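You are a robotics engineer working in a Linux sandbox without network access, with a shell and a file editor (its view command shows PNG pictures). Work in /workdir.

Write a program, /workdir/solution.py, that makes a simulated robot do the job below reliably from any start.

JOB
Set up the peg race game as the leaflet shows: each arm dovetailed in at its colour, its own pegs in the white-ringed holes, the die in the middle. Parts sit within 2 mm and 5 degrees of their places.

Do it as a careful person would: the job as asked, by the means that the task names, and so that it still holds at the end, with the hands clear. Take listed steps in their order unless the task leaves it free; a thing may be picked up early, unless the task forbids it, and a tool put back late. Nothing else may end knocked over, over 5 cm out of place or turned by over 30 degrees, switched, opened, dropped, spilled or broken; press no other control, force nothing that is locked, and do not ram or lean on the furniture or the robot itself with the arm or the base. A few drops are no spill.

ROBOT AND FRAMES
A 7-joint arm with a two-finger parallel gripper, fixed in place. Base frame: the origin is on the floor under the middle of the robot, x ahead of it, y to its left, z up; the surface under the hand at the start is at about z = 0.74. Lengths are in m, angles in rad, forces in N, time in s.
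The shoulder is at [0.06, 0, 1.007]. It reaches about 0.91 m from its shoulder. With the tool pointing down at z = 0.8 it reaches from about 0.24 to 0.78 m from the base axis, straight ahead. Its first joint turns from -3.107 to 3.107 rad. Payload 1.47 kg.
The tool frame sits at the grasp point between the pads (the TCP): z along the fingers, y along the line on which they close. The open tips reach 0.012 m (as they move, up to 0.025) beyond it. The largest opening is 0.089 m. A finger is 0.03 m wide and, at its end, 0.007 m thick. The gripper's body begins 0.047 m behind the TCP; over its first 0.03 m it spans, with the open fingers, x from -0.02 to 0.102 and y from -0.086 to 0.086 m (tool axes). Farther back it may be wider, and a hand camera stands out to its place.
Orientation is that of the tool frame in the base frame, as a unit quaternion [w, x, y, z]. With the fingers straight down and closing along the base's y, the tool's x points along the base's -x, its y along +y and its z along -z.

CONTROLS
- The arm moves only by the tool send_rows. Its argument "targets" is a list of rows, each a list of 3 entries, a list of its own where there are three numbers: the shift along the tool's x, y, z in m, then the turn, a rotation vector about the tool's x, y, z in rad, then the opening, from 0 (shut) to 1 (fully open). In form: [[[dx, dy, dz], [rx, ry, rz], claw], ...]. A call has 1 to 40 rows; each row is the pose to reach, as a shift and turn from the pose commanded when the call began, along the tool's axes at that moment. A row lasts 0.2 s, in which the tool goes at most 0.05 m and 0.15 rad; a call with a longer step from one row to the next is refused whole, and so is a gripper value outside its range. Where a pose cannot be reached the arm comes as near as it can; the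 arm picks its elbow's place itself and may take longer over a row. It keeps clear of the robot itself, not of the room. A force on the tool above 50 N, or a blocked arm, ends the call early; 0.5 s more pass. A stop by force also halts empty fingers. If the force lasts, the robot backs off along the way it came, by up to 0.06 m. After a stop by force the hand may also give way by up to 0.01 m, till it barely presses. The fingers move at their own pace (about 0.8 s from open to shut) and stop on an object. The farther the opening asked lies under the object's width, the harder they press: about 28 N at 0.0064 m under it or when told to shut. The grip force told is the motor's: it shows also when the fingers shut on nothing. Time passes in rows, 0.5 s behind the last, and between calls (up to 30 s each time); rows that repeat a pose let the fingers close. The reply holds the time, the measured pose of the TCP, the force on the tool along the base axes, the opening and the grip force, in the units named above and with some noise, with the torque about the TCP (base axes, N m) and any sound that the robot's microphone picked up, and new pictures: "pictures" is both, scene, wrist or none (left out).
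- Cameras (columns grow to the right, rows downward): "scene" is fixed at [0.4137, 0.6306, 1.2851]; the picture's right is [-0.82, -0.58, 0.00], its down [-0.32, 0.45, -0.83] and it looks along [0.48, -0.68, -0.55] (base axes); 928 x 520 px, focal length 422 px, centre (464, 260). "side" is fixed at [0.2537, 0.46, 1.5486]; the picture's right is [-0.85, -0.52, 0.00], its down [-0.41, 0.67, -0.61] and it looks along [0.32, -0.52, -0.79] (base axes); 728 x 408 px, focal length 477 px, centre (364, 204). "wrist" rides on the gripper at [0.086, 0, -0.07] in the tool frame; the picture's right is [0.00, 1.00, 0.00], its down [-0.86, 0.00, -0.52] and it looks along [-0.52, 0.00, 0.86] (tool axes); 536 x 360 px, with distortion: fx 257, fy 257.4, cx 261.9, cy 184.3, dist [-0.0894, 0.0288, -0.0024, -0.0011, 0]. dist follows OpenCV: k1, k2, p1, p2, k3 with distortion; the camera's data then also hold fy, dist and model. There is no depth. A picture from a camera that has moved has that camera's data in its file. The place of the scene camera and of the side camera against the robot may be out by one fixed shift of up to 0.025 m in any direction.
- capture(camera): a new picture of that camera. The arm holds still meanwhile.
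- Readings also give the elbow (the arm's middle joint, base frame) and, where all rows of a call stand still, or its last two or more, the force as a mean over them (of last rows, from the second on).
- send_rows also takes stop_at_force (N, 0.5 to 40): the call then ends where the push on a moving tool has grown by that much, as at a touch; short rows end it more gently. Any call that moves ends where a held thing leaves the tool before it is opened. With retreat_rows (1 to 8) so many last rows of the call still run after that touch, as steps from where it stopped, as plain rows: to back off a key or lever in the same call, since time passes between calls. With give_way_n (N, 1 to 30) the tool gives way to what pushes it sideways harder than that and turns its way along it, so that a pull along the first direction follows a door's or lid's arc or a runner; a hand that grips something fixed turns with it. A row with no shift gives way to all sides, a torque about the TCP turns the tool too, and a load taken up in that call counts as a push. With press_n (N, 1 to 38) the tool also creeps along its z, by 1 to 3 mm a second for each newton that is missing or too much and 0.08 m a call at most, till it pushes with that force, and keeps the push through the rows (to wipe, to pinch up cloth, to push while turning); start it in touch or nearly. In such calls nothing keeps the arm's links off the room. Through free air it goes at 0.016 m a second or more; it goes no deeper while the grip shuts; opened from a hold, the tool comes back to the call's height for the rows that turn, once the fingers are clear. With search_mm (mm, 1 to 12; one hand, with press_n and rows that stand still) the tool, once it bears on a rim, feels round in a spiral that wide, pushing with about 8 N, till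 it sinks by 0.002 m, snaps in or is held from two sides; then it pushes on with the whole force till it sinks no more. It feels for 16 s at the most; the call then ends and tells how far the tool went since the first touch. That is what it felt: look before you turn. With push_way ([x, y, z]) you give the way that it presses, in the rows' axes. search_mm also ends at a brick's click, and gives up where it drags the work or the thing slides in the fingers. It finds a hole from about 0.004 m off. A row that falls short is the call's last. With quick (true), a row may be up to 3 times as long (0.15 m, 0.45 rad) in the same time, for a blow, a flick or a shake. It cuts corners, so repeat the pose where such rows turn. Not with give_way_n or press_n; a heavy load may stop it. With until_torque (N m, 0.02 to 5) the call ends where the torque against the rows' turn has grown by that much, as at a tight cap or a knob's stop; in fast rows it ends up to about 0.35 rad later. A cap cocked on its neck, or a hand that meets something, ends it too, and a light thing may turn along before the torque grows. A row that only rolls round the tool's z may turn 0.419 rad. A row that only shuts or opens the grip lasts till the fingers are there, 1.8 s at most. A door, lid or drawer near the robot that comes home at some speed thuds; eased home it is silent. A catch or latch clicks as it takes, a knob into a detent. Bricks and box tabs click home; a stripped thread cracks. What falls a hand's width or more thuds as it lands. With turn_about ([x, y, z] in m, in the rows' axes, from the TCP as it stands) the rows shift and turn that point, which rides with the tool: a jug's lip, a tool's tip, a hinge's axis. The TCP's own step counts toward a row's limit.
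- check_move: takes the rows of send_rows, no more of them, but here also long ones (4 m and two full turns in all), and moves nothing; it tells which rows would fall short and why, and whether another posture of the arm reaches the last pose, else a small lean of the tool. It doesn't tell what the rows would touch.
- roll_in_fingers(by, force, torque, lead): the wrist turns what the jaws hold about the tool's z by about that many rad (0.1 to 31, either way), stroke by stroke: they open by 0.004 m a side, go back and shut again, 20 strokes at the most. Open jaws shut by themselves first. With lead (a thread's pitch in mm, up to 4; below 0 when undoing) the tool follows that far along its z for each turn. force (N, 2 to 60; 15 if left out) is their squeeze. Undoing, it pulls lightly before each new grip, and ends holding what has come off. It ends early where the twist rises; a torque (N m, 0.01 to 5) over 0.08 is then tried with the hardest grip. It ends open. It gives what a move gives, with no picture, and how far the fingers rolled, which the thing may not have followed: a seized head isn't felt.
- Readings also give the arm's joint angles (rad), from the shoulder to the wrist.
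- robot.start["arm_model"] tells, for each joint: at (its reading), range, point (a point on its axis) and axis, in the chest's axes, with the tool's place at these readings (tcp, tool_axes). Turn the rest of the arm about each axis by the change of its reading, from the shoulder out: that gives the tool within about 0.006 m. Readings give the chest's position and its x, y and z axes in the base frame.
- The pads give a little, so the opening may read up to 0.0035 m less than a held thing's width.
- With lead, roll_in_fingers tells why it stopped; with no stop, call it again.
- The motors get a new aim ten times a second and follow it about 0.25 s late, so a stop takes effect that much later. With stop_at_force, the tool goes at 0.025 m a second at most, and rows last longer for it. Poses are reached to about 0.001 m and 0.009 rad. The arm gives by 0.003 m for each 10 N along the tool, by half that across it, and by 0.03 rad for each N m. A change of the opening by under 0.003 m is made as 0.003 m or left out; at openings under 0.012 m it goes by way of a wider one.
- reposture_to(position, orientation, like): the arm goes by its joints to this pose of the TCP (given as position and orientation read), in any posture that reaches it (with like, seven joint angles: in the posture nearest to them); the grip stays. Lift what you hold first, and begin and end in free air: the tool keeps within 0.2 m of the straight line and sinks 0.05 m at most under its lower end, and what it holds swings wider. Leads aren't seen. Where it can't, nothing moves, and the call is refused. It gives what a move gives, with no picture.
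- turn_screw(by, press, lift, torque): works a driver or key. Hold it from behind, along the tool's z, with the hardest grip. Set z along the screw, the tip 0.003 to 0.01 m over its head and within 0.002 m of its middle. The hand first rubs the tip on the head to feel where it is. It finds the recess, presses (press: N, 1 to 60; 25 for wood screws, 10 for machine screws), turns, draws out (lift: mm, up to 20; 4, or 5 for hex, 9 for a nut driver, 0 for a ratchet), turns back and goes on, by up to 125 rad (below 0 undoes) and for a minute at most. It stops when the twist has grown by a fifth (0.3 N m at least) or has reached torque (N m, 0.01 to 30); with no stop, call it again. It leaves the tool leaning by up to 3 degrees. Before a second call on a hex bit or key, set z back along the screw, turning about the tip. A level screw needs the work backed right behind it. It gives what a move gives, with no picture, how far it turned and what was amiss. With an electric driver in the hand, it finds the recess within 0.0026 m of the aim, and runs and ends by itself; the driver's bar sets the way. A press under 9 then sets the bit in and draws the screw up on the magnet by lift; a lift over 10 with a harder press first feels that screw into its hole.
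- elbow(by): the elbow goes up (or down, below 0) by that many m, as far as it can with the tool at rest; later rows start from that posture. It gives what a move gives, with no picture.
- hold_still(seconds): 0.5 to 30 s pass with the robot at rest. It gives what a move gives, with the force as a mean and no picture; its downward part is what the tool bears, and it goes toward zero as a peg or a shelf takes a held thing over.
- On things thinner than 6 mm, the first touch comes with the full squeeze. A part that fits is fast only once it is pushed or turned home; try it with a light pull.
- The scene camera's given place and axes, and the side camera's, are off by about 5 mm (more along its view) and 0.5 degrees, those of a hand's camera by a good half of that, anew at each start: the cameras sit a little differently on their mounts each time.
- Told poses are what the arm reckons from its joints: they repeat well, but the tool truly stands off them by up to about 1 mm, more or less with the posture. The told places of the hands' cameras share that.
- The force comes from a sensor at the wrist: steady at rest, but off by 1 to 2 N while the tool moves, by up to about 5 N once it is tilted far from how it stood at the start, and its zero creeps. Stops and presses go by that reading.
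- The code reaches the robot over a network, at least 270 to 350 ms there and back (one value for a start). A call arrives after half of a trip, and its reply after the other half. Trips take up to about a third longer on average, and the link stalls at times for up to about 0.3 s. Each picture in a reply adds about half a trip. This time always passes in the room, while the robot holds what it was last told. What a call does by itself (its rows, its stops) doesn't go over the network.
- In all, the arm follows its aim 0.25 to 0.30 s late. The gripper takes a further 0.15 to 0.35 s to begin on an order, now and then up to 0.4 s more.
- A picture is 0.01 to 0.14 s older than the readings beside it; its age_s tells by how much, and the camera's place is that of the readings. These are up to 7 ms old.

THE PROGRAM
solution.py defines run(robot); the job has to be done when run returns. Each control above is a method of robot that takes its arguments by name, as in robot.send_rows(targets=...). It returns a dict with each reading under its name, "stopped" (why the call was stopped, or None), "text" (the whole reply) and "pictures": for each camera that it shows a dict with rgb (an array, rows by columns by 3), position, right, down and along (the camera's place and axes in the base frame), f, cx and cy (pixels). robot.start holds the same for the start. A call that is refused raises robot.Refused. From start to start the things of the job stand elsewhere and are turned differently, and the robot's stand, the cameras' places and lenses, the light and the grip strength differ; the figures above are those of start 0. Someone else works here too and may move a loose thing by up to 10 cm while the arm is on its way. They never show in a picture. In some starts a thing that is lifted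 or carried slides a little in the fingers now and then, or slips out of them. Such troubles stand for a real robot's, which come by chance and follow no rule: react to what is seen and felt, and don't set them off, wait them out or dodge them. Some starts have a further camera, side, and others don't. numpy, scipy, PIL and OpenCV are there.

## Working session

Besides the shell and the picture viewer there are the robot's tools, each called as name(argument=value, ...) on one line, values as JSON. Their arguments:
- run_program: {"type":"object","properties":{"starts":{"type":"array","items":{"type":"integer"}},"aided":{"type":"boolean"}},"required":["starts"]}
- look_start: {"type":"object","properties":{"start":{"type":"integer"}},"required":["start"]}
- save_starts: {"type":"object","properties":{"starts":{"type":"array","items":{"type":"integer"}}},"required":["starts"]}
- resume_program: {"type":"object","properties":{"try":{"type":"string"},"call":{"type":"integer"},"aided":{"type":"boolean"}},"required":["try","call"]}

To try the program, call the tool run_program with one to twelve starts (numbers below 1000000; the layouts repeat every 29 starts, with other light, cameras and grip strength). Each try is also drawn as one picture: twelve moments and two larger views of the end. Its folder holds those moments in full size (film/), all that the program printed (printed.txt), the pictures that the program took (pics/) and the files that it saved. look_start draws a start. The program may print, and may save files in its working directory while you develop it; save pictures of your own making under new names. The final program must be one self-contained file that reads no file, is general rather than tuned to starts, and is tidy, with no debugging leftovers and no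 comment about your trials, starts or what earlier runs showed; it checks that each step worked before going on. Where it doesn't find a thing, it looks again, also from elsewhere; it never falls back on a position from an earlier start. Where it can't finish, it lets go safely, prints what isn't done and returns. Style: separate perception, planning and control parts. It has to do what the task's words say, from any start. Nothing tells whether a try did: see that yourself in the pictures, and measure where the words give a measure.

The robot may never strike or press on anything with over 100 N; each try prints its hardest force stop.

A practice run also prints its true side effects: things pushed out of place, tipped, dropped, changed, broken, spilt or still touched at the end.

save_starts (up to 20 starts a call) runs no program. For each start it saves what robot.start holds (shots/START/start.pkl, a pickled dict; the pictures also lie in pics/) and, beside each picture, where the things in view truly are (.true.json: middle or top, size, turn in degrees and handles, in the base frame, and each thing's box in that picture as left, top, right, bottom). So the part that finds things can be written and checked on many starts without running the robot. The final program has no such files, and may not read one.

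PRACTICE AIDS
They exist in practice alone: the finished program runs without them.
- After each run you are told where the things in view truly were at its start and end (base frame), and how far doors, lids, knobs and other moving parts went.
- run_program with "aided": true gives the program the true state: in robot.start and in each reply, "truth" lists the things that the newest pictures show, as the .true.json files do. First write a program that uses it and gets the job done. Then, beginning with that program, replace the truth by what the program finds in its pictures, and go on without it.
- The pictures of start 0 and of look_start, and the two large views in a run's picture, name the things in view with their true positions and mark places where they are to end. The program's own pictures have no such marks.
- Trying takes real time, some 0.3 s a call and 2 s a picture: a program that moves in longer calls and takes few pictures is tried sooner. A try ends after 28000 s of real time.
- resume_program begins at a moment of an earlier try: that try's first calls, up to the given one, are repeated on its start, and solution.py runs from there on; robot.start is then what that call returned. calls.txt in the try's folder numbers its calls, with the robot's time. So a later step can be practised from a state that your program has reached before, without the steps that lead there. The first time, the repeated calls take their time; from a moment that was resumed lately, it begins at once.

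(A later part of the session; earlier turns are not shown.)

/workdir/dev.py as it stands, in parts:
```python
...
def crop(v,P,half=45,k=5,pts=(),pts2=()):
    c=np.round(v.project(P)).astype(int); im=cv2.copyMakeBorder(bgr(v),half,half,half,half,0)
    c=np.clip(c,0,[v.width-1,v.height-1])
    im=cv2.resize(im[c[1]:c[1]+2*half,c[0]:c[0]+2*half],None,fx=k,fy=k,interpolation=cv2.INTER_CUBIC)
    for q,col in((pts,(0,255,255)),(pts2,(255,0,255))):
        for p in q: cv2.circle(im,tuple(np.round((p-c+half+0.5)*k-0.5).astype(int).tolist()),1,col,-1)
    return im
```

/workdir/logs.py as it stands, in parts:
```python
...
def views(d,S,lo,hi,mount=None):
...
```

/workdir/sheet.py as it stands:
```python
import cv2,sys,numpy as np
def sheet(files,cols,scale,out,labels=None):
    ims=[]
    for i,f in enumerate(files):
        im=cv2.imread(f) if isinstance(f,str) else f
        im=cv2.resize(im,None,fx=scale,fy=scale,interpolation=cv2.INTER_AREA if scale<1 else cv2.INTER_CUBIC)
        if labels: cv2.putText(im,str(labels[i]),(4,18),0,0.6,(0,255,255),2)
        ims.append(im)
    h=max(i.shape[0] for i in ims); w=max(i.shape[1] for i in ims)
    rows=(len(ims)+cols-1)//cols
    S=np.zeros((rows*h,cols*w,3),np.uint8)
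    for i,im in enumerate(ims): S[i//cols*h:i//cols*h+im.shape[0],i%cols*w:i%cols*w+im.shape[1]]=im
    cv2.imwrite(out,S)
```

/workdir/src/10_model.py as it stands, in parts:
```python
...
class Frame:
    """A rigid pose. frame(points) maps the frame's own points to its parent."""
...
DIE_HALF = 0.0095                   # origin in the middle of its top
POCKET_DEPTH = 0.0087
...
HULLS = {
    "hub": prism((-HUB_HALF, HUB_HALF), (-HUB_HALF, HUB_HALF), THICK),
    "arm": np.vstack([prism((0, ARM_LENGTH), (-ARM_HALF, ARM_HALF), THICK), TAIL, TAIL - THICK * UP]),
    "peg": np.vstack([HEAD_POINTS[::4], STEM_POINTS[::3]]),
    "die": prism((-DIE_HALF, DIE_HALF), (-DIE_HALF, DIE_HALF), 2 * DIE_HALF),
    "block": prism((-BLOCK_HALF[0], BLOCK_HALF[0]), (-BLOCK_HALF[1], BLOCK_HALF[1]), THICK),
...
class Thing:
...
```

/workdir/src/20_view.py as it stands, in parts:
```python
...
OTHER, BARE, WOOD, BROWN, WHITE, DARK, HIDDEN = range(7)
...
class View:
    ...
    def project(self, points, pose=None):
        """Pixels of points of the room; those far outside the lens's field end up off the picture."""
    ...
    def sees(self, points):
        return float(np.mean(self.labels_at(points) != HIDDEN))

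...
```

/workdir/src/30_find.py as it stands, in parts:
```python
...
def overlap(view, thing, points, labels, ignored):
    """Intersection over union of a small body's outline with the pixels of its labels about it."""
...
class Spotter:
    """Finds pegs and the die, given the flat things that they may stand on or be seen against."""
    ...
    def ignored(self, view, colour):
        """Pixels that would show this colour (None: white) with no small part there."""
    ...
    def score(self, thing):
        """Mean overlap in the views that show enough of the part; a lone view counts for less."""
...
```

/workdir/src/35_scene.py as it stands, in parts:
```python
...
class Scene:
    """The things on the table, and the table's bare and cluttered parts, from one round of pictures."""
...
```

```bash
cd /workdir && grep -v " elbow " runs/014_start41/log.txt | cut -c1-170 | grep -E "move|SETBACK|scene|examine.*False|mount|tangle|STOP|press|None" | head -120
```

```text
27 mount [ 0.91 -0.38 -7.43 -0.29  3.58 -1.11] 18
27 scene hub 0.630,-0.087; green arm 0.538,-0.205; blue arm 0.547,0.236; red arm 0.444,0.104; yellow arm 0.515,-0.388; block 0.647,0.212; block 0.673,-0.301; green peg 0.
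28 move hub take -0.4 0.0 put 0.2 0.0 0.0465 0 40
47 move red arm take 0.9 0.0 put 1.5 0.0 0.065 0 40
80 no move green arm 40
81 move blue arm take 1.2 0.0 put 0.1 0.0 0.065 0 28
101 move green arm take 0.6 0.0 put -1.3 0.0 0.065 0 40
124 move yellow arm take -2.8 -0.25 put 0.1 -0.25 0.065 0 8
134 untangle True [-0.15  0.61 -0.62  1.94  0.83  0.58  2.15]
149 move red peg take 0.0 0.0 put 0.3 0.0 0.0276 0 40
169 move blue peg take 0.0 0.0 put 0.2 0.0 0.0276 0 40
191 move yellow peg take -0.9 0.0 put 0.2 0.0 0.0276 0 40
211 move blue peg take 0.9 0.15 put -1.4 0.15 0.0276 0 40
232 move yellow peg take 0.3 0.3 put 1.6 0.3 0.0216 0 40
254 move green peg take 0.0 0.3 put -0.9 0.3 0.0276 0 40
274 move green peg take 0.3 0.3 put 0.6 0.3 0.0276 0 40
295 no move red peg 0
296 move red peg take 0.4 0.3 put -0.9 0.3 0.0276 0 40
315 move red peg take -0.8 -0.34 put 1.9 1.28 0.0276 2 32
334 move red peg take 0.0 0.0 put -0.0 0.0 0.0276 0 40
356 move die take -0.1 0.55 put -1.5 0.55 0.032 0 8
388 examine blue arm False [ 0.08  0.24 -3.22] 0.9612
388 examine red arm False [-1.87 -1.05 -2.83] 0.9952
388 no move hub 0
389 move red arm take 1.5 0.0 put 1.5 -0.03 0.065 0 40
431 move hub take -1.5 0.0 put -0.8 0.0 0.0465 3 16
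457 move red arm take 0.1 0.25 put 2.3 0.25 0.065 11 18
474 locate hub None None
474 SETBACK the hub is not where it was
501 scene hub 0.433,-0.135; green arm 0.413,0.263; blue arm 0.402,0.388; red arm* 0.495,-0.072; yellow arm 0.286,0.252; block 0.673,-0.300; block 0.648,0.210; green peg* 
502 move yellow arm take 0.1 0.0 put -0.6 0.0 0.065 0 18
526 move green arm take -1.3 0.0 put -1.9 0.0 0.065 1 40
560 no move blue arm 21
574 no move blue arm 40
581 examine green arm False [-1.9  -0.57 -2.66] 0.9781
581 examine yellow arm False [-0.92 -0.09 -3.6 ] 0.972
581 examine blue peg None None None
581 SETBACK the blue peg is not in its place
605 scene hub 0.433,-0.136; green arm* 0.371,-0.200; blue arm 0.401,0.388; red arm* 0.496,-0.072; yellow arm* 0.369,-0.074; block 0.674,-0.301; block 0.646,0.210; green p
606 move blue arm take 0.1 0.0 put -0.4 0.0 0.065 0 28
628 no move die 0
628 no move die 0
635 examine green arm False [-1.05 -1.26 -3.65] 0.9978
635 examine blue arm False [-0.21 -1.22 -5.09] 0.9845
635 examine yellow arm False [-1.06  0.4  -4.51] 0.9703
635 no move hub 0
636 move yellow arm take -0.6 -0.0 put -0.5 0.04 0.065 0 30
659 no move hub 0
660 move green arm take 1.3 -0.0 put 1.3 0.03 0.065 0 40
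679 no move hub 0
680 move blue arm take -0.4 0.0 put -0.4 -0.05 0.065 0 30
700 no move die 0
700 no move die 0
731 scene hub 0.433,-0.135; green arm* 0.371,-0.200; blue arm* 0.498,-0.197; red arm* 0.495,-0.071; yellow arm* 0.369,-0.073; block 0.674,-0.299; block 0.645,0.208; green
731 no move die 0
731 no move die 0
739 examine green arm False [-0.72 -0.95 -3.71] 0.9825
739 examine blue arm False [ 1.03 -1.23 -5.99] 0.9536
739 examine yellow arm False [-0.84  0.29 -4.36] 0.9241
739 no move hub 0
740 move yellow arm take -0.6 -0.0 put -0.6 0.04 0.065 0 35
761 no move hub 0
762 move green arm take 1.3 -0.0 put 1.3 0.03 0.065 0 40
781 no move hub 0
782 move blue arm take -0.4 0.0 put -0.4 -0.05 0.065 0 24
801 no move die 0
801 no move die 0
807 examine green arm False [-0.85 -0.43 -3.  ] 0.9869
807 examine blue arm False [ 0.07 -0.67 -3.83] 0.9793
807 examine yellow arm False [-1.16  0.15 -3.73] 0.9682
807 no move hub 0
808 move yellow arm take -0.6 -0.0 put -0.6 0.03 0.065 0 40
828 no move hub 0
829 move green arm take 1.3 -0.0 put 1.3 0.02 0.065 0 40
848 no move hub 0
849 move blue arm take -0.4 0.0 put -0.4 -0.03 0.065 0 34
880 no move die 0
880 no move die 0
887 examine green arm False [-0.97  0.   -2.41] 0.9956
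887 no move hub 0
888 move green arm take 1.3 -0.0 put 1.3 0.02 0.065 0 40
908 no move die 0
908 no move die 0
914 examine green arm False [-0.83 -0.61 -2.44] 0.9531
914 examine red arm False [ 0.22  0.37 -2.62] 0.9657
914 examine yellow arm False [-0.77  0.35 -3.26] 0.9829
914 no move hub 0
915 move yellow arm take -0.6 -0.0 put -0.6 0.02 0.065 0 40
934 no move hub 0
935 move green arm take 1.3 -0.0 put 1.3 0.02 0.065 0 40
955 no move hub 0
956 move red arm take 1.0 0.0 put 1.0 -0.03 0.059 6 40
975 no move die 0
975 no move die 0
981 examine green arm False [-1.46 -0.33 -3.26] 0.9933
981 examine blue arm False [ 0.65  0.02 -3.46] 0.9922
981 examine yellow arm False [-1.89  0.65 -3.05] 0.9962
981 no move hub 0
982 move yellow arm take -0.6 -0.0 put -0.6 0.02 0.065 0 40
1002 no move hub 0
1003 move green arm take 1.3 -0.0 put 1.3 0.03 0.065 0 40
1022 no move hub 0
1023 move blue arm take -0.4 0.0 put -0.4 -0.03 0.065 0 38
1055 no move die 0
1055 no move die 0
1062 examine green arm False [-2.42 -0.58 -3.48] 0.989
1062 examine blue arm False [-0.68 -0.55 -3.71] 0.9583
1062 examine yellow arm False [-1.74  0.6  -4.63] 0.9664
1062 no move hub 0
1063 move yellow arm take -0.5 -0.0 put -0.5 0.04 0.065 0 28
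1083 no move hub 0
1084 move green arm take 1.3 -0.0 put 1.3 0.03 0.065 0 40
1103 no move hub 0
1104 move blue arm take -0.4 0.0 put -0.4 -0.03 0.065 0 36
1123 no move die 0
1123 no move die 0
1130 examine yellow arm False [-1.66  0.87 -4.14] 0.9869
1130 no move hub 0
1131 move yellow arm take -0.5 -0.0 put -0.5 0.02 0.065 0 40
1155 no move die 0
```

```bash
cd /workdir && grep -v " elbow " runs/014_start37/log.txt | cut -c1-170 | grep -E "move|SETBACK|scene|examine.*False|mount|tangle|STOP|press|None|True$" | grep -vE "^[0-9]+ (seat|down)" | head -120
```

```text
32 mount [-2.87 -3.05  3.32 -0.86  0.19 -1.16] 18
32 scene hub 0.581,0.091; green arm 0.542,-0.060; blue arm 0.426,0.295; red arm 0.444,0.196; yellow arm 0.422,-0.250; block 0.647,-0.280; block 0.667,0.237; green peg 0.5
33 move hub take -0.1 0.0 put -0.6 0.0 0.0465 0 40
37 hover None None
38 move hub take -0.2 0.0 put -0.7 0.0 0.0465 3 40
42 hover None None
43 move hub take 1.3 0.0 put -0.7 0.0 0.0465 6 40
61 move red arm take -0.5 0.0 put -0.6 0.0 0.065 0 40
70 STOP stopped in row 1: the held thing left the tool; the commanded pose is now the measured one
70 SETBACK the red arm slipped out of the fingers
99 scene hub 0.370,-0.041; green arm 0.542,-0.060; blue arm 0.426,0.296; red arm 0.442,0.196; yellow arm 0.422,-0.250; block 0.667,0.236; block 0.646,-0.280; green peg 0.
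100 move red arm take -0.6 0.0 put -0.6 0.0 0.065 3 40
111 STOP stopped in row 8: the held thing left the tool; the commanded pose is now the measured one
111 SETBACK the red arm slipped out of the fingers
134 scene hub 0.370,-0.042; green arm 0.542,-0.060; blue arm 0.426,0.296; red arm 0.414,0.121; yellow arm 0.422,-0.250; block 0.648,-0.279; block 0.668,0.236; green peg 0
135 move red arm take -0.7 -0.25 put -0.6 -0.25 0.065 6 40
157 move yellow arm take 2.0 0.0 put 0.7 0.0 0.065 0 40
177 move blue arm take 1.6 0.0 put 1.0 0.0 0.065 0 40
198 move green arm take -1.5 -0.25 put -0.9 -0.25 0.065 0 40
218 move red peg take 0.0 0.0 put 0.1 0.0 0.0276 0 40
242 move red peg take 0.0 0.0 put 0.7 0.0 0.0276 0 40
262 move yellow peg take 0.0 0.0 put 0.1 0.0 0.0276 0 40
271 STOP stopped in row 9: the held thing left the tool; the commanded pose is now the measured one
271 SETBACK the yellow peg slipped out of the fingers
296 scene hub 0.372,-0.041; green arm* 0.314,0.028; blue arm* 0.303,-0.098; red arm* 0.429,-0.110; yellow arm* 0.440,0.016; block 0.669,0.236; block 0.645,-0.280; red peg
297 move yellow peg take -0.3 0.0 put -0.1 0.0 0.0276 3 40
319 move blue peg take 0.0 0.0 put 0.1 0.0 0.0276 0 40
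339 move green peg take -0.3 0.0 put 0.0 0.0 0.0276 0 40
359 move blue peg take -0.3 0.15 put -2.0 0.15 0.0276 0 41
382 move yellow peg take 0.0 0.3 put -1.0 0.3 0.0276 0 40
392 STOP stopped in row 1: the held thing left the tool; the commanded pose is now the measured one
392 SETBACK the yellow peg slipped out of the fingers
421 scene hub 0.372,-0.041; green arm* 0.315,0.028; blue arm* 0.303,-0.098; red arm* 0.429,-0.110; yellow arm* 0.441,0.016; block 0.667,0.238; block 0.646,-0.278; green p
422 move yellow peg take -0.3 0.3 put -0.9 0.3 0.0276 3 40
443 no move green peg 0
448 move green peg take 1.1 0.3 put -0.9 0.3 0.0276 4 40
470 move green peg take -0.8 -0.34 put -1.9 1.28 0.0276 5 32
489 move green peg take 0.0 0.0 put 0.4 0.0 0.0276 0 40
511 move die take 0.2 0.0 put -0.8 0.0 0.032 0 36
535 press die 0.9964 [-0.2, 0.0, 1.5] True
```

```bash
cd /workdir && cat show.py logs.py && python show.py 2 runs/014_start34:229,368,403,692 && grep -E "^[0-9]+ scene" runs/014_start34/log.txt | sed -n '2p;4p'
```

```text
import sys,cv2,numpy as np
from logs import load
from sheet import sheet
ims=[];lab=[]
for a in sys.argv[2:]:
    d,ns=a.split(':'); R={n:r for n,k,kw,r in load(d)}
    for n in ns.split(','):
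        ims.append(np.ascontiguousarray(np.asarray(R[int(n)]['pictures']['wrist']['rgb'])[...,::-1].astype(np.uint8))); lab.append(d[-7:]+':'+n)
sheet(ims,int(sys.argv[1]),1,'v/a.png',lab)
import pickle
def load(d):
    f=open(f'/workdir/runs/{d}/log.pkl','rb'); L=[]
    while True:
        try: L.append(pickle.load(f))
        except EOFError: break
    return L
def survey(d,S):
    L=load(d); cam=S.Camera(); vs=[]
    for n,k,kw,r in L[1:]:
        if r.get('pictures'):
            vs.append(S.View(r,cam))
            if cam.table_tint is None and n>=4: cam.table_tint=vs[-1].tint
    vs=[S.View(r,cam) for n,k,kw,r in L[1:] if r.get('pictures')]
    T={}
    for n,k,kw,r in L:
        for t in r.get('truth',[]): T[(t['name'],tuple(t['centre']))]=t
    return vs,list(T.values())
def views(d,S,lo,hi,mount=None):
    L=load(d); cam=S.Camera()
    if mount is not None: cam.mount=S.np.array(mount)/1000
    P=[(n,r) for n,k,kw,r in L[1:] if r.get('pictures')]
    cam.table_tint=S.View(P[0][1],cam).tint
    vs=[]
    for n,r in P:
        if lo<=n<=hi: v=S.View(r,cam); v.n=n; v.truth=r.get('truth'); vs.append(v)
    return vsTraceback (most recent call last):
  File "/workdir/show.py", line 6, in <module>
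    d,ns=a.split(':'); R={n:r for n,k,kw,r in load(d)}
                                              ~~~~^^^
  File "/workdir/logs.py", line 3, in load
    f=open(f'/workdir/runs/{d}/log.pkl','rb'); L=[]
FileNotFoundError: [Errno 2] No such file or directory: '/workdir/runs/runs/014_start34/log.pkl'
```

View /workdir/v/a.png

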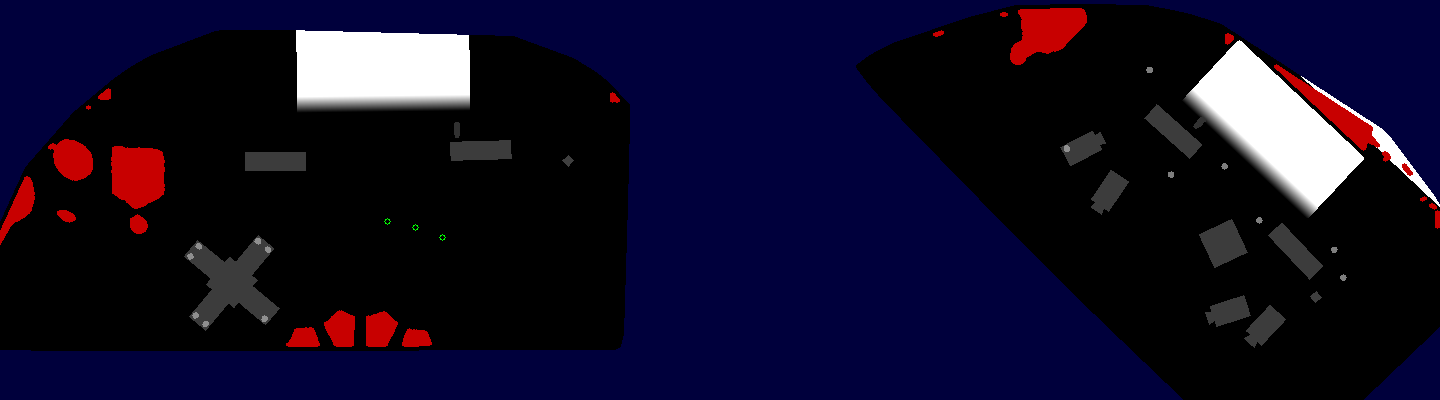

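```bash
cd /workdir && python show.py 2 014_start34:229,368,403,692 && grep -E "^[0-9]+ scene" runs/014_start34/log.txt | sed -n '2p;4p'
```

```text
69 scene hub 0.394,-0.206; green arm 0.308,-0.325; blue arm 0.677,-0.004; red arm 0.572,-0.076; yellow arm 0.236,-0.466; block 0.721,-0.234; block 0.421,-0.543; green peg 0.874,-0.176; green peg 0.423,-0.637; blue peg 0.633,-0.363; blue peg 0.431,-0.526; red peg 0.498,-0.450; red peg 0.612,-0.229; yellow peg 0.355,-0.660; yellow peg_ 0.748,-0.306; die 0.307,-0.591 MISSING []
392 scene hub 0.397,-0.208; green arm* 0.486,-0.194; blue arm* 0.383,-0.120; red arm* 0.309,-0.222; yellow arm* 0.412,-0.296; block 0.721,-0.233; block 0.421,-0.542; green peg* 0.520,-0.205; green peg* 0.515,-0.172; blue peg* 0.394,-0.086; blue peg* 0.361,-0.091; red peg* 0.275,-0.211; red peg* 0.280,-0.244; yellow peg* 0.401,-0.331; yellow peg_ 0.132,-0.484; die 0.306,-0.591 MISSING []
```

View /workdir/v/a.png

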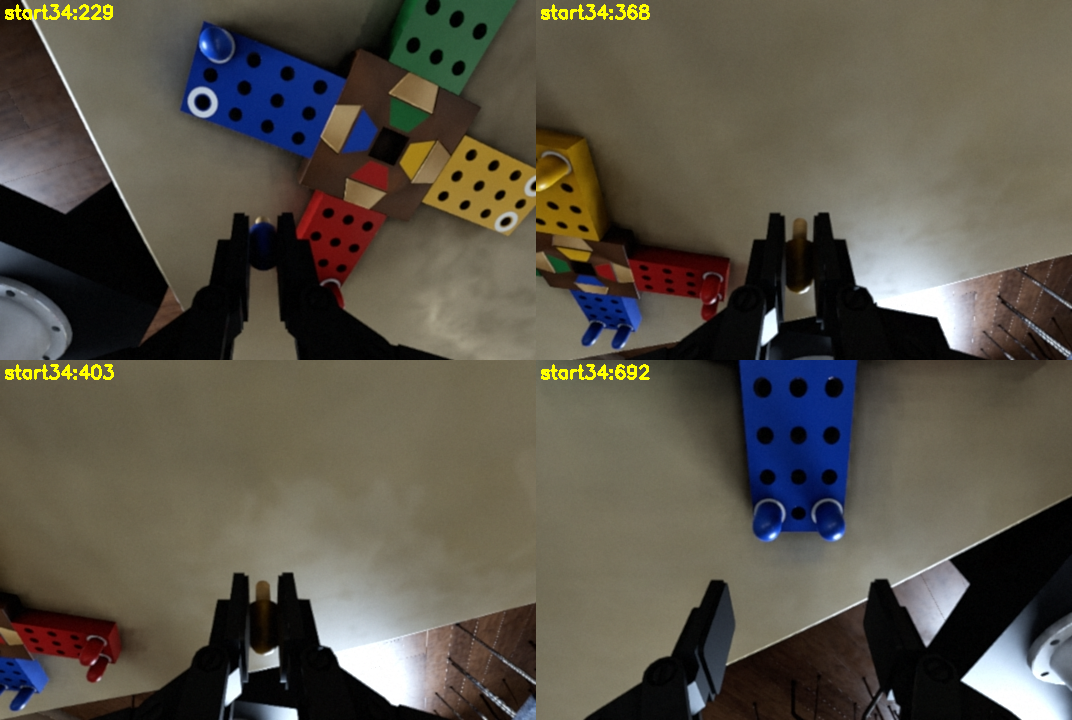

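```bash
cd /workdir && cat dev.py t_plan.py debug.py | head -150; cat > t_lab.py <<'E'
import sys
from dev import *
from logs import *
PAL=np.array([[128,0,128],[90,90,90],[120,190,230],[30,60,110],[255,255,255],[0,0,0],[60,0,60],[0,200,0],[255,80,0],[0,0,255],[0,255,255]],np.uint8)
ims=[];lab=[]
for a in sys.argv[2:]:
    d,ns=a.split(':'); ns=list(map(int,ns.split(',')))
    for v in views(d,S,min(ns),max(ns)):
        if v.n in ns:
            ims+= [np.ascontiguousarray(v.rgb[...,::-1].astype(np.uint8)),PAL[v.labels]]; lab+=[d[-7:]+':%d'%v.n,'']
sheet(ims,int(sys.argv[1]),1,'v/a.png',lab)
E
python t_lab.py 4 014_start34:229,368,692 014_start37:35,37,42
```

```text
import glob,pickle,sys
def source(upto='99'):
    return ''.join(open(f).read() for f in sorted(glob.glob('/workdir/src/*.py')) if f.split('/')[-1][:2]<=upto)
import types
S=types.ModuleType('S'); sys.modules['S']=S
exec(compile(source(),'solution','exec'),S.__dict__)
S.trace=lambda *a:None
globals().update({k:v for k,v in S.__dict__.items() if not k.startswith('__')})
from sheet import sheet
np.set_printoptions(suppress=True,linewidth=200,precision=4)
PAL=np.array([(255,0,255),(120,140,140),(60,160,230),(20,40,90),(255,255,255),(0,0,0),(70,70,70),(0,200,0),(255,0,0),(0,0,255),(0,255,255)],np.uint8)
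def bgr(v): return np.ascontiguousarray(v.rgb[...,::-1].astype(np.uint8))
def crop(v,P,half=45,k=5,pts=(),pts2=()):
    c=np.round(v.project(P)).astype(int); im=cv2.copyMakeBorder(bgr(v),half,half,half,half,0)
    c=np.clip(c,0,[v.width-1,v.height-1])
    im=cv2.resize(im[c[1]:c[1]+2*half,c[0]:c[0]+2*half],None,fx=k,fy=k,interpolation=cv2.INTER_CUBIC)
    for q,col in((pts,(0,255,255)),(pts2,(255,0,255))):
        for p in q: cv2.circle(im,tuple(np.round((p-c+half+0.5)*k-0.5).astype(int).tolist()),1,col,-1)
    return im
from dev import *
from logs import *
import time,sys
def scene_of(d,lo=0,hi=None):
    log=open(f'runs/{d}/log.txt').read().split('\n') if d>'012' else []
    if hi is None: hi=next((int(l.split()[0]) for l in log if ' scene ' in l),999)
    vs=views(d,S,lo,hi); sc=Scene(vs); calibrate(vs[0].camera,[sc.hub]+list(sc.arms.values()),vs); return Scene(vs),vs
if __name__=='__main__':
  for d in sys.argv[1:]:
    sc,vs=scene_of(d)
    site=best_site(sc); print(d,site.p,sc.leaflet.pose.p,sc.leaflet.pose.yaw)
    def plan(t,goals,fitted):
        t0=time.time(); o=moves(sc,t,goals)
        if not o: print('  ',t.name,'NONE',t.lying,'%.1fs'%(time.time()-t0)); return None
        m=o[0]; a,b=m.grasp.stance(t.pose),m.grasp.stance(m.goal)
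        if t.lying or a.lean>0.4 or b.lean>0.4: print('  ',t.name,'_'*t.lying,'r %.2f n=%d take w %.1f l %.2f put w %.1f l %.2f r %.2f open %.3f %.1fs'%(np.hypot(*t.middle[:2]),len(o),a.winding,a.lean,b.winding,b.lean,np.hypot(*b.p[:2]),m.grasp.opening,time.time()-t0))
        t.pose=m.goal; t.home=fitted; return m
    plan(sc.hub,[site@Frame(R=turn_z(k*np.pi/2)) for k in range(4)],False)
    for k in('arm','peg','die'):
        for t in sorted(sc.loose(k),key=lambda t:(t.lying,np.hypot(*t.middle[:2]))):
            if t.lying and not plan(t,table_poses(sc,t),False):
                plan(t,table_poses(sc,t,True),False); plan(t,table_poses(sc,t),False)
            plan(t,sum(map(spins,sc.places(t)),[]) if k=='peg' else sc.places(t),True)


import pickle
LOG=open('log.txt','w'); REC=None
np.set_printoptions(suppress=True,linewidth=200,precision=2)
def trace(*a):
    def f(x):
        if isinstance(x,Scene): return '; '.join('%s%s%s %.3f,%.3f'%(t.name,'*'*t.home,'_'*t.lying,*t.middle[:2]) for t in x.things)+' MISSING %s'%x.missing()
        return round(float(x),4) if isinstance(x,(float,np.floating)) else x
    print(REC.n,*map(f,a),file=LOG,flush=True)
class Rec:
    def __init__(s,robot): s._r=robot; s.start=robot.start; s.Refused=robot.Refused; s.n=0; s.f=open('log.pkl','wb'); pickle.dump((0,'start',{},robot.start),s.f)
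    def __getattr__(s,k):
        def call(**kw):
            try: r=getattr(s._r,k)(**kw)
            except s.Refused as e:
                trace('REFUSED',k,e); raise
            s.n+=1; pickle.dump((s.n,k,kw,r),s.f); s.f.flush()
            if r.get('stopped') and 'stop_at_force' not in kw: trace('STOP',r['stopped'])
            for key in r:
                if 'sound' in key or 'heard' in key: trace('SOUND',key,r[key])
            return r
        return call
_run=run
def run(robot):
    global REC
    REC=Rec(robot); _run(REC)
```

View /workdir/v/a.png

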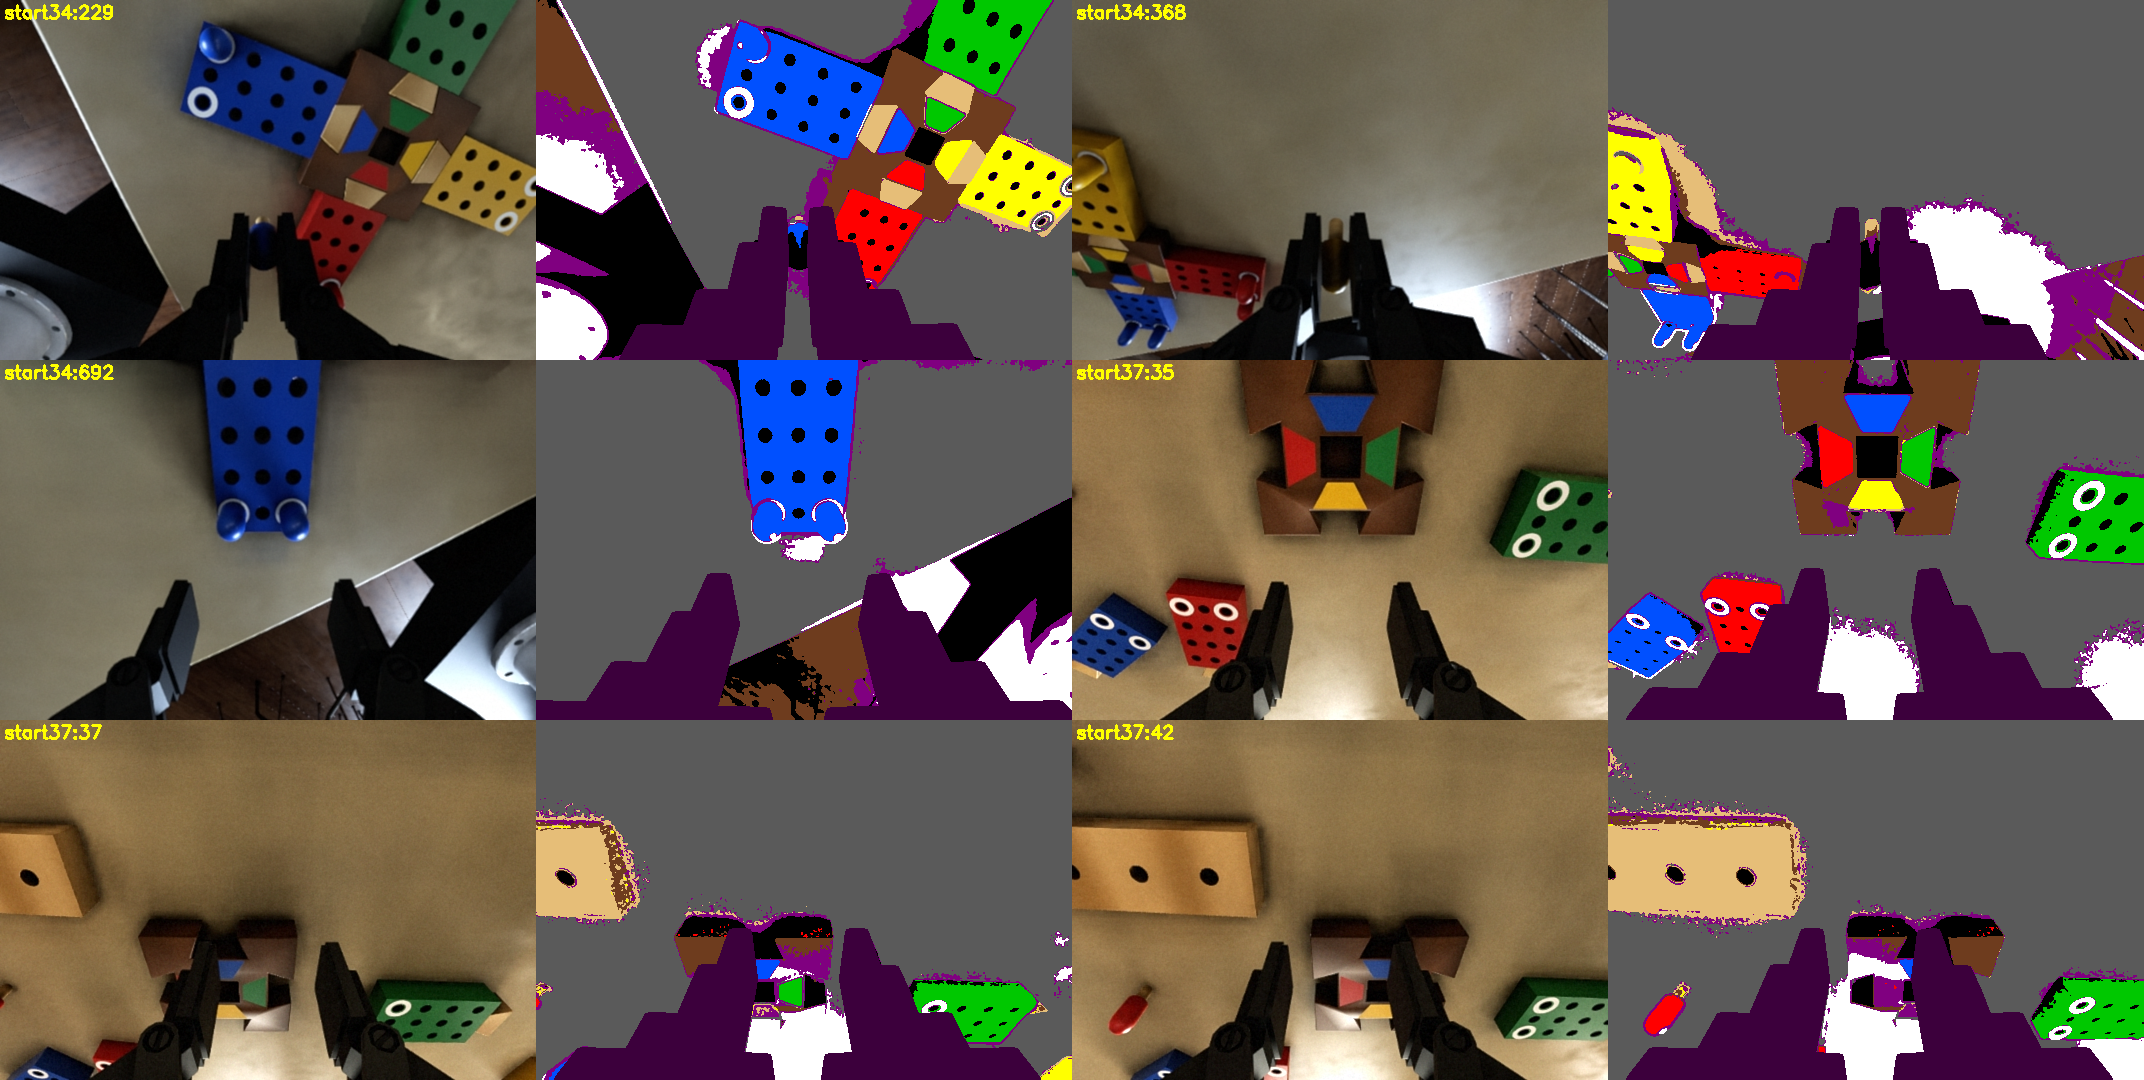

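```bash
cd /workdir && grep -E "^[0-9]+ scene" runs/014_start41/log.txt | sed -n '2,4p' | sed 's/.*\(die.*\)/\1/'; sed -n '/^388 locate/,/^474/p' runs/014_start41/log.txt | grep -v elbow | cut -c1-150; tail -12 runs/014_start41/log.txt | cut -c1-150; cat > t_die.py <<'E'
from dev import *
from logs import *
vs=views('014_start41',S,476,501,[0.91,-0.38,-7.43,-0.29,3.58,-1.11]); vs[0].camera.calibrated=True
sc=Scene(vs); print(sc.die.pose.p,sc.die.score,sc.hub.pose.p, [t for t in vs[-1].truth or [] if 'die' in t['name']])
die = Thing("die", sc.hub.pose @ Frame((0, 0, 2 * DIE_HALF - POCKET_DEPTH)), home=True)
sp=Spotter(vs,[sc.hub]); print(sp.score(die)); ims=[];lab=[]
for v in vs:
    if v.sees(die.hull)>0.6 and np.linalg.norm(v.pose.p-die.middle)<0.62:
        b,e=overlap(v,die,HULLS['die'],(WHITE,),sp.ignored(v,None)); print(v.n,b,e)
        ims.append(crop(v,die.middle,30,6,v.project(die.hull))); lab.append('%d %.2f'%(v.n,b/max(e,1)))
sheet(ims,4,1,'v/a.png',lab)
E
python t_die.py
```

```text
die* 0.433,-0.135 MISSING []
die 0.014,0.024 MISSING []
die 0.016,0.024 MISSING []
388 locate hub [0.22 0.32 0.  ] 1.0
388 examine green arm True [-0.15 -1.41 -0.  ] 0.9789
388 examine blue arm False [ 0.08  0.24 -3.22] 0.9612
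388 examine red arm False [-1.87 -1.05 -2.83] 0.9952
388 examine yellow arm True [-0.19 -0.35 -0.  ] 0.9919
388 examine green peg True [-0.46 -1.97 -0.  ] 1.0
388 examine green peg True [-0.66 -1.79 -0.  ] 1.0
388 examine blue peg True [ 0.48  0.41 -0.97] 1.0
388 examine blue peg True [ 0.45  0.38 -0.65] 1.0
388 examine red peg True [-2.25 -1.15 -0.94] 1.0
388 examine red peg True [-2.38 -1.04 -0.73] 1.0
388 examine yellow peg True [ 0.49 -0.71 -0.  ] 1.0
388 examine yellow peg True [ 0.28 -0.96 -0.  ] 1.0
388 examine die True [0. 0. 0.] 0.7589
388 no move hub 0
389 move red arm take 1.5 0.0 put 1.5 -0.03 0.065 0 40
391 locate red arm [ 0.33 -0.54  1.58] 0.8737
393 hover [ 0.    0.38 -0.01] 0.9186
395 grip red arm 0.052 [-0.07 -0.57 -0.29]
398 held red arm [ 0.77  0.1  -0.91] 0.2961 116 1.0
398 locate hub [ 0.02 -0.97  0.  ] 1.0
402 entry [-0.08 -0.26 19.58]
403 lead-in [ 0.12 -0.46 18.58] True
403 seat [ 0.12 -0.46 18.58] [-0.3, -0.7, 0.1] True
406 held red arm [ 0.01  0.06 -0.01] 0.0641 116 1.0
406 locate hub [-0.03  0.15  0.  ] 0.9899
410 entry [-0.25  0.09 20.38]
411 lead-in [-0.25  0.09 18.28] True
411 seat [-0.25  0.09 18.28] [-0.4, -1.0, -0.7] True
414 held red arm [-0.03 -0.02 -0.01] 0.0906 116 1.0
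414 locate hub [-0.07 -0.01  0.  ] 1.0
418 entry [ 0.37 -0.06 20.2 ]
419 lead-in [ 0.57  0.44 18.5 ] True
419 seat [ 0.57  0.44 18.5 ] [-0.3, -0.8, 0.4] True
423 held red arm [0.29 0.13 0.46] 0.2104 116 1.0
426 down red arm [ 0.18 -0.14  0.35] [-0.5, -0.5, 0.0] True
430 locate red arm [ 0.13 -0.21  0.  ] 0.927
431 move hub take -1.5 0.0 put -0.8 0.0 0.0465 3 16
434 locate hub [0.04 0.75 0.  ] 1.0
436 hover [-0.03 -0.14  0.  ] 0.875
438 grip hub 0.0341 [ 0.22 -0.12  0.21]
444 down hub [-0.15  0.04 14.23] [-0.6, -0.7, -0.8] True
448 locate hub [-2.42 -0.28  0.  ] 0.8125
457 move red arm take 0.1 0.25 put 2.3 0.25 0.065 11 18
459 locate red arm [-0.17  0.13  0.  ] 0.9326
461 hover [0.35 0.07 0.  ] 1.0
463 grip red arm 0.052 [ 0.1   0.48 -0.02]
467 held red arm [-0.36  0.05 -0.54] 0.3136 152 0.9157
467 locate hub [ 2.24 -0.91  0.  ] 0.9609
471 seat [-0.33 -0.26 21.48] [-0.8, -0.8, -0.7] True
474 held red arm [ 0.14 -0.08  0.24] 0.1097 150 0.9375
2396 entry [-0.04 -0.02 20.01]
2397 lead-in [ 0.26 -0.22 16.41] True
2397 seat [ 0.26 -0.22 16.41] [-1.4, -0.1, 0.2] True
2400 held green arm [ 0.01 -0.06 -0.03] 0.0246 142 1.0
2400 locate hub [-0.35 -0.36 -3.03] 0.7895
2404 entry [ 0.06 -0.42 20.4 ]
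2405 lead-in [-0.04  0.08 19.2 ] True
2405 seat [-0.04  0.08 19.2 ] [-2.0, -0.2, 0.5] True
2408 held green arm [-0.09  0.15 -0.  ] 0.1728 142 1.0
2408 locate hub [  0.45  -0.13 -21.52] 0.9694
2408 SETBACK something lies where nothing was
2411 down green arm [ 1.1  -0.08  2.51] [-2.0, 0.1, 0.9] True
[ 0.4325 -0.1354  0.7683] 0.6056292361392863 [ 0.4325 -0.1354  0.758 ] [{'name': 'game die', 'centre': [0.431, -0.136, 0.759], 'size': [0.019, 0.019, 0.019], 'yaw': -45.0, 'tilt': 0, 'foot_top_z': [0.75, 0.769]}]
0.6056292361392863
483 239 316
484 250 362
485 222 351
486 172 274
490 206 371
491 164 333
```

View /workdir/v/a.png

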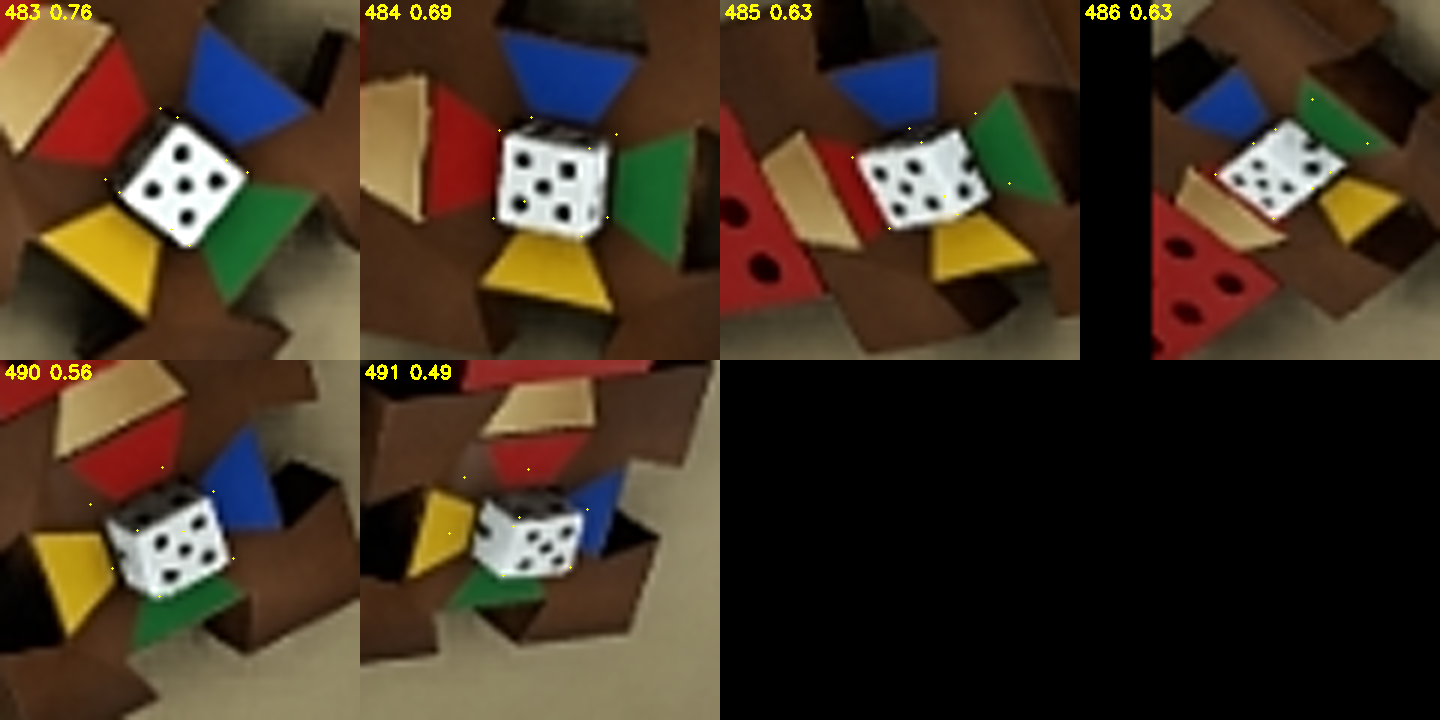

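```bash
cd /workdir && sed -n '/^28 move/,/^149 move/p' runs/014_start41/log.txt | cut -c1-150; for s in 0 34 37 41; do echo $s; grep -E "lead-in|^[0-9]+ move" runs/014_start$s/log.txt | awk '/move/{m=$3" "$4" "$8" "$9" "$10} /lead-in/{if($NF=="True")print m,$0; n++} END{print n}' | head -30; done
```

```text
28 move hub take -0.4 0.0 put 0.2 0.0 0.0465 0 40
30 locate hub [-0.35  0.24  0.  ] 1.0
32 hover [-0.13 -0.22  0.  ] 1.0
34 grip hub 0.0341 [ 0.06 -0.07 -0.19]
37 elbow [ 0.14  0.72 -0.46  1.62  0.38  0.89  0.17] [ 0.2 -0.2  0.2] 103.1
42 down hub [0.71 0.51 0.18] [0.2, -0.4, 0.6] True
46 locate hub [-0.29  0.18  0.  ] 1.0
47 move red arm take 0.9 0.0 put 1.5 0.0 0.065 0 40
49 locate red arm [-0.07 -0.03  0.  ] 0.9062
51 hover [ 0.39 -0.05  0.  ] 0.9271
53 grip red arm 0.052 [-0.04 -0.09  0.11]
56 held red arm [ 0.13 -0.07 -0.17] 0.3792 158 0.8876
56 locate hub [ 0.32 -0.17  0.  ] 1.0
60 entry [ 0.33 -0.17 20.16]
61 lead-in [ 0.53  0.13 12.06] False
62 seat [0.61 1.03 0.34] [-0.8, -1.1, 5.6] False
66 examine red arm True [ 1.08  0.88 -0.  ] 0.9375
80 no move green arm 40
81 move blue arm take 1.2 0.0 put 0.1 0.0 0.065 0 28
83 locate blue arm [-0.01  0.23  0.  ] 0.875
85 hover [ 0.18 -0.08  0.  ] 0.9167
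87 grip blue arm 0.052 [-0.03  0.14 -0.09]
90 held blue arm [-0.02  0.26  0.15] 0.3888 154 0.8953
90 locate hub [0.67 0.92 0.  ] 1.0
94 entry [ 0.23 -0.34 19.8 ]
95 lead-in [ 0.18 -0.66 12.37] False
96 seat [ 0.67 -0.26 -0.51] [-0.5, -1.3, 4.9] False
100 examine blue arm True [ 0.55 -0.15 -0.  ] 0.9323
101 move green arm take 0.6 0.0 put -1.3 0.0 0.065 0 40
104 locate green arm [-0.12 -0.1   0.  ] 0.9167
106 hover [0.17 0.17 0.  ] 0.9115
108 grip green arm 0.052 [-0.12  0.77  0.01]
111 elbow [ 0.04  0.46 -0.47  2.07  0.32  0.68 -0.88] [ 0.1 -0.3  0.2] 214.0
113 held green arm [-0.06  0.04  0.27] 0.2644 156 0.8864
113 locate hub [0.39 0.13 0.  ] 1.0
117 entry [ 0.11 -0.41 19.62]
118 lead-in [-0.19 -0.41 12.72] False
119 seat [ 0.91  0.09 -0.38] [-0.3, -1.3, 5.1] False
123 examine green arm True [ 0.54  0.16 -0.  ] 0.9323
124 move yellow arm take -2.8 -0.25 put 0.1 -0.25 0.065 0 8
127 elbow [ 0.33  0.45 -0.49  1.93  0.36  0.8   2.  ] [-0.5 -0.2  0.4] 246.6
128 locate yellow arm [-0.44 -0.13  0.  ] 0.9115
130 hover [-0.08  0.21  0.  ] 0.9219
132 grip yellow arm 0.052 [0.22 0.48 0.28]
134 untangle True [-0.15  0.61 -0.62  1.94  0.83  0.58  2.15]
138 held yellow arm [ 0.38  0.33 -0.24] 0.2561 165 0.9375
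138 locate hub [ 0.21 -0.28  0.  ] 1.0
142 entry [-0.09  0.24 20.36]
143 lead-in [ 0.47 -0.21 12.66] False
144 seat [ 0.81  0.04 -0.04] [-0.2, -0.7, 0.3] True
148 examine yellow arm True [ 0.06 -0.39 -0.  ] 0.9219
149 move red peg take 0.0 0.0 put 0.3 0.0 0.0276 0 40
0
14
34
green arm put 0.5 -0.25 84 lead-in [-0.05 -0.1  15.7 ] True
blue arm put -1.1 0.0 145 lead-in [ 0.38 -0.39 16.98] True
blue arm put -1.1 0.0 153 lead-in [ 0.54 -0.09 15.81] True
blue arm put -1.1 0.03 530 lead-in [ 0.36  0.   16.08] True
23
37
13
41
red arm put 1.5 -0.03 403 lead-in [ 0.12 -0.46 18.58] True
red arm put 1.5 -0.03 411 lead-in [-0.25  0.09 18.28] True
red arm put 1.5 -0.03 419 lead-in [ 0.57  0.44 18.5 ] True
blue arm put -0.4 -0.03 866 lead-in [-0.77 -0.03 17.37] True
blue arm put -0.4 -0.03 1038 lead-in [ 0.04  0.15 17.79] True
yellow arm put -0.5 0.03 1177 lead-in [ 0.19 -0.09 16.07] True
yellow arm put -0.5 0.03 1635 lead-in [-0.76  0.68 16.75] True
red arm put 1.0 -0.03 1684 lead-in [-0.65 -0.25 18.13] True
yellow arm put -0.5 0.02 2156 lead-in [ 0.51  0.01 15.85] True
red arm put 1.0 -0.03 2229 lead-in [-0.11 -0.1  18.31] True
red arm put 1.0 -0.03 2237 lead-in [ 0.19 -0.32 17.85] True
blue arm put -0.4 -0.03 2266 lead-in [ 0.18  0.2  16.56] True
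yellow arm put -0.5 0.04 2373 lead-in [ 0.84  0.17 14.58] True
green arm put 1.3 0.04 2397 lead-in [ 0.26 -0.22 16.41] True
green arm put 1.3 0.04 2405 lead-in [-0.04  0.08 19.2 ] True
93
```

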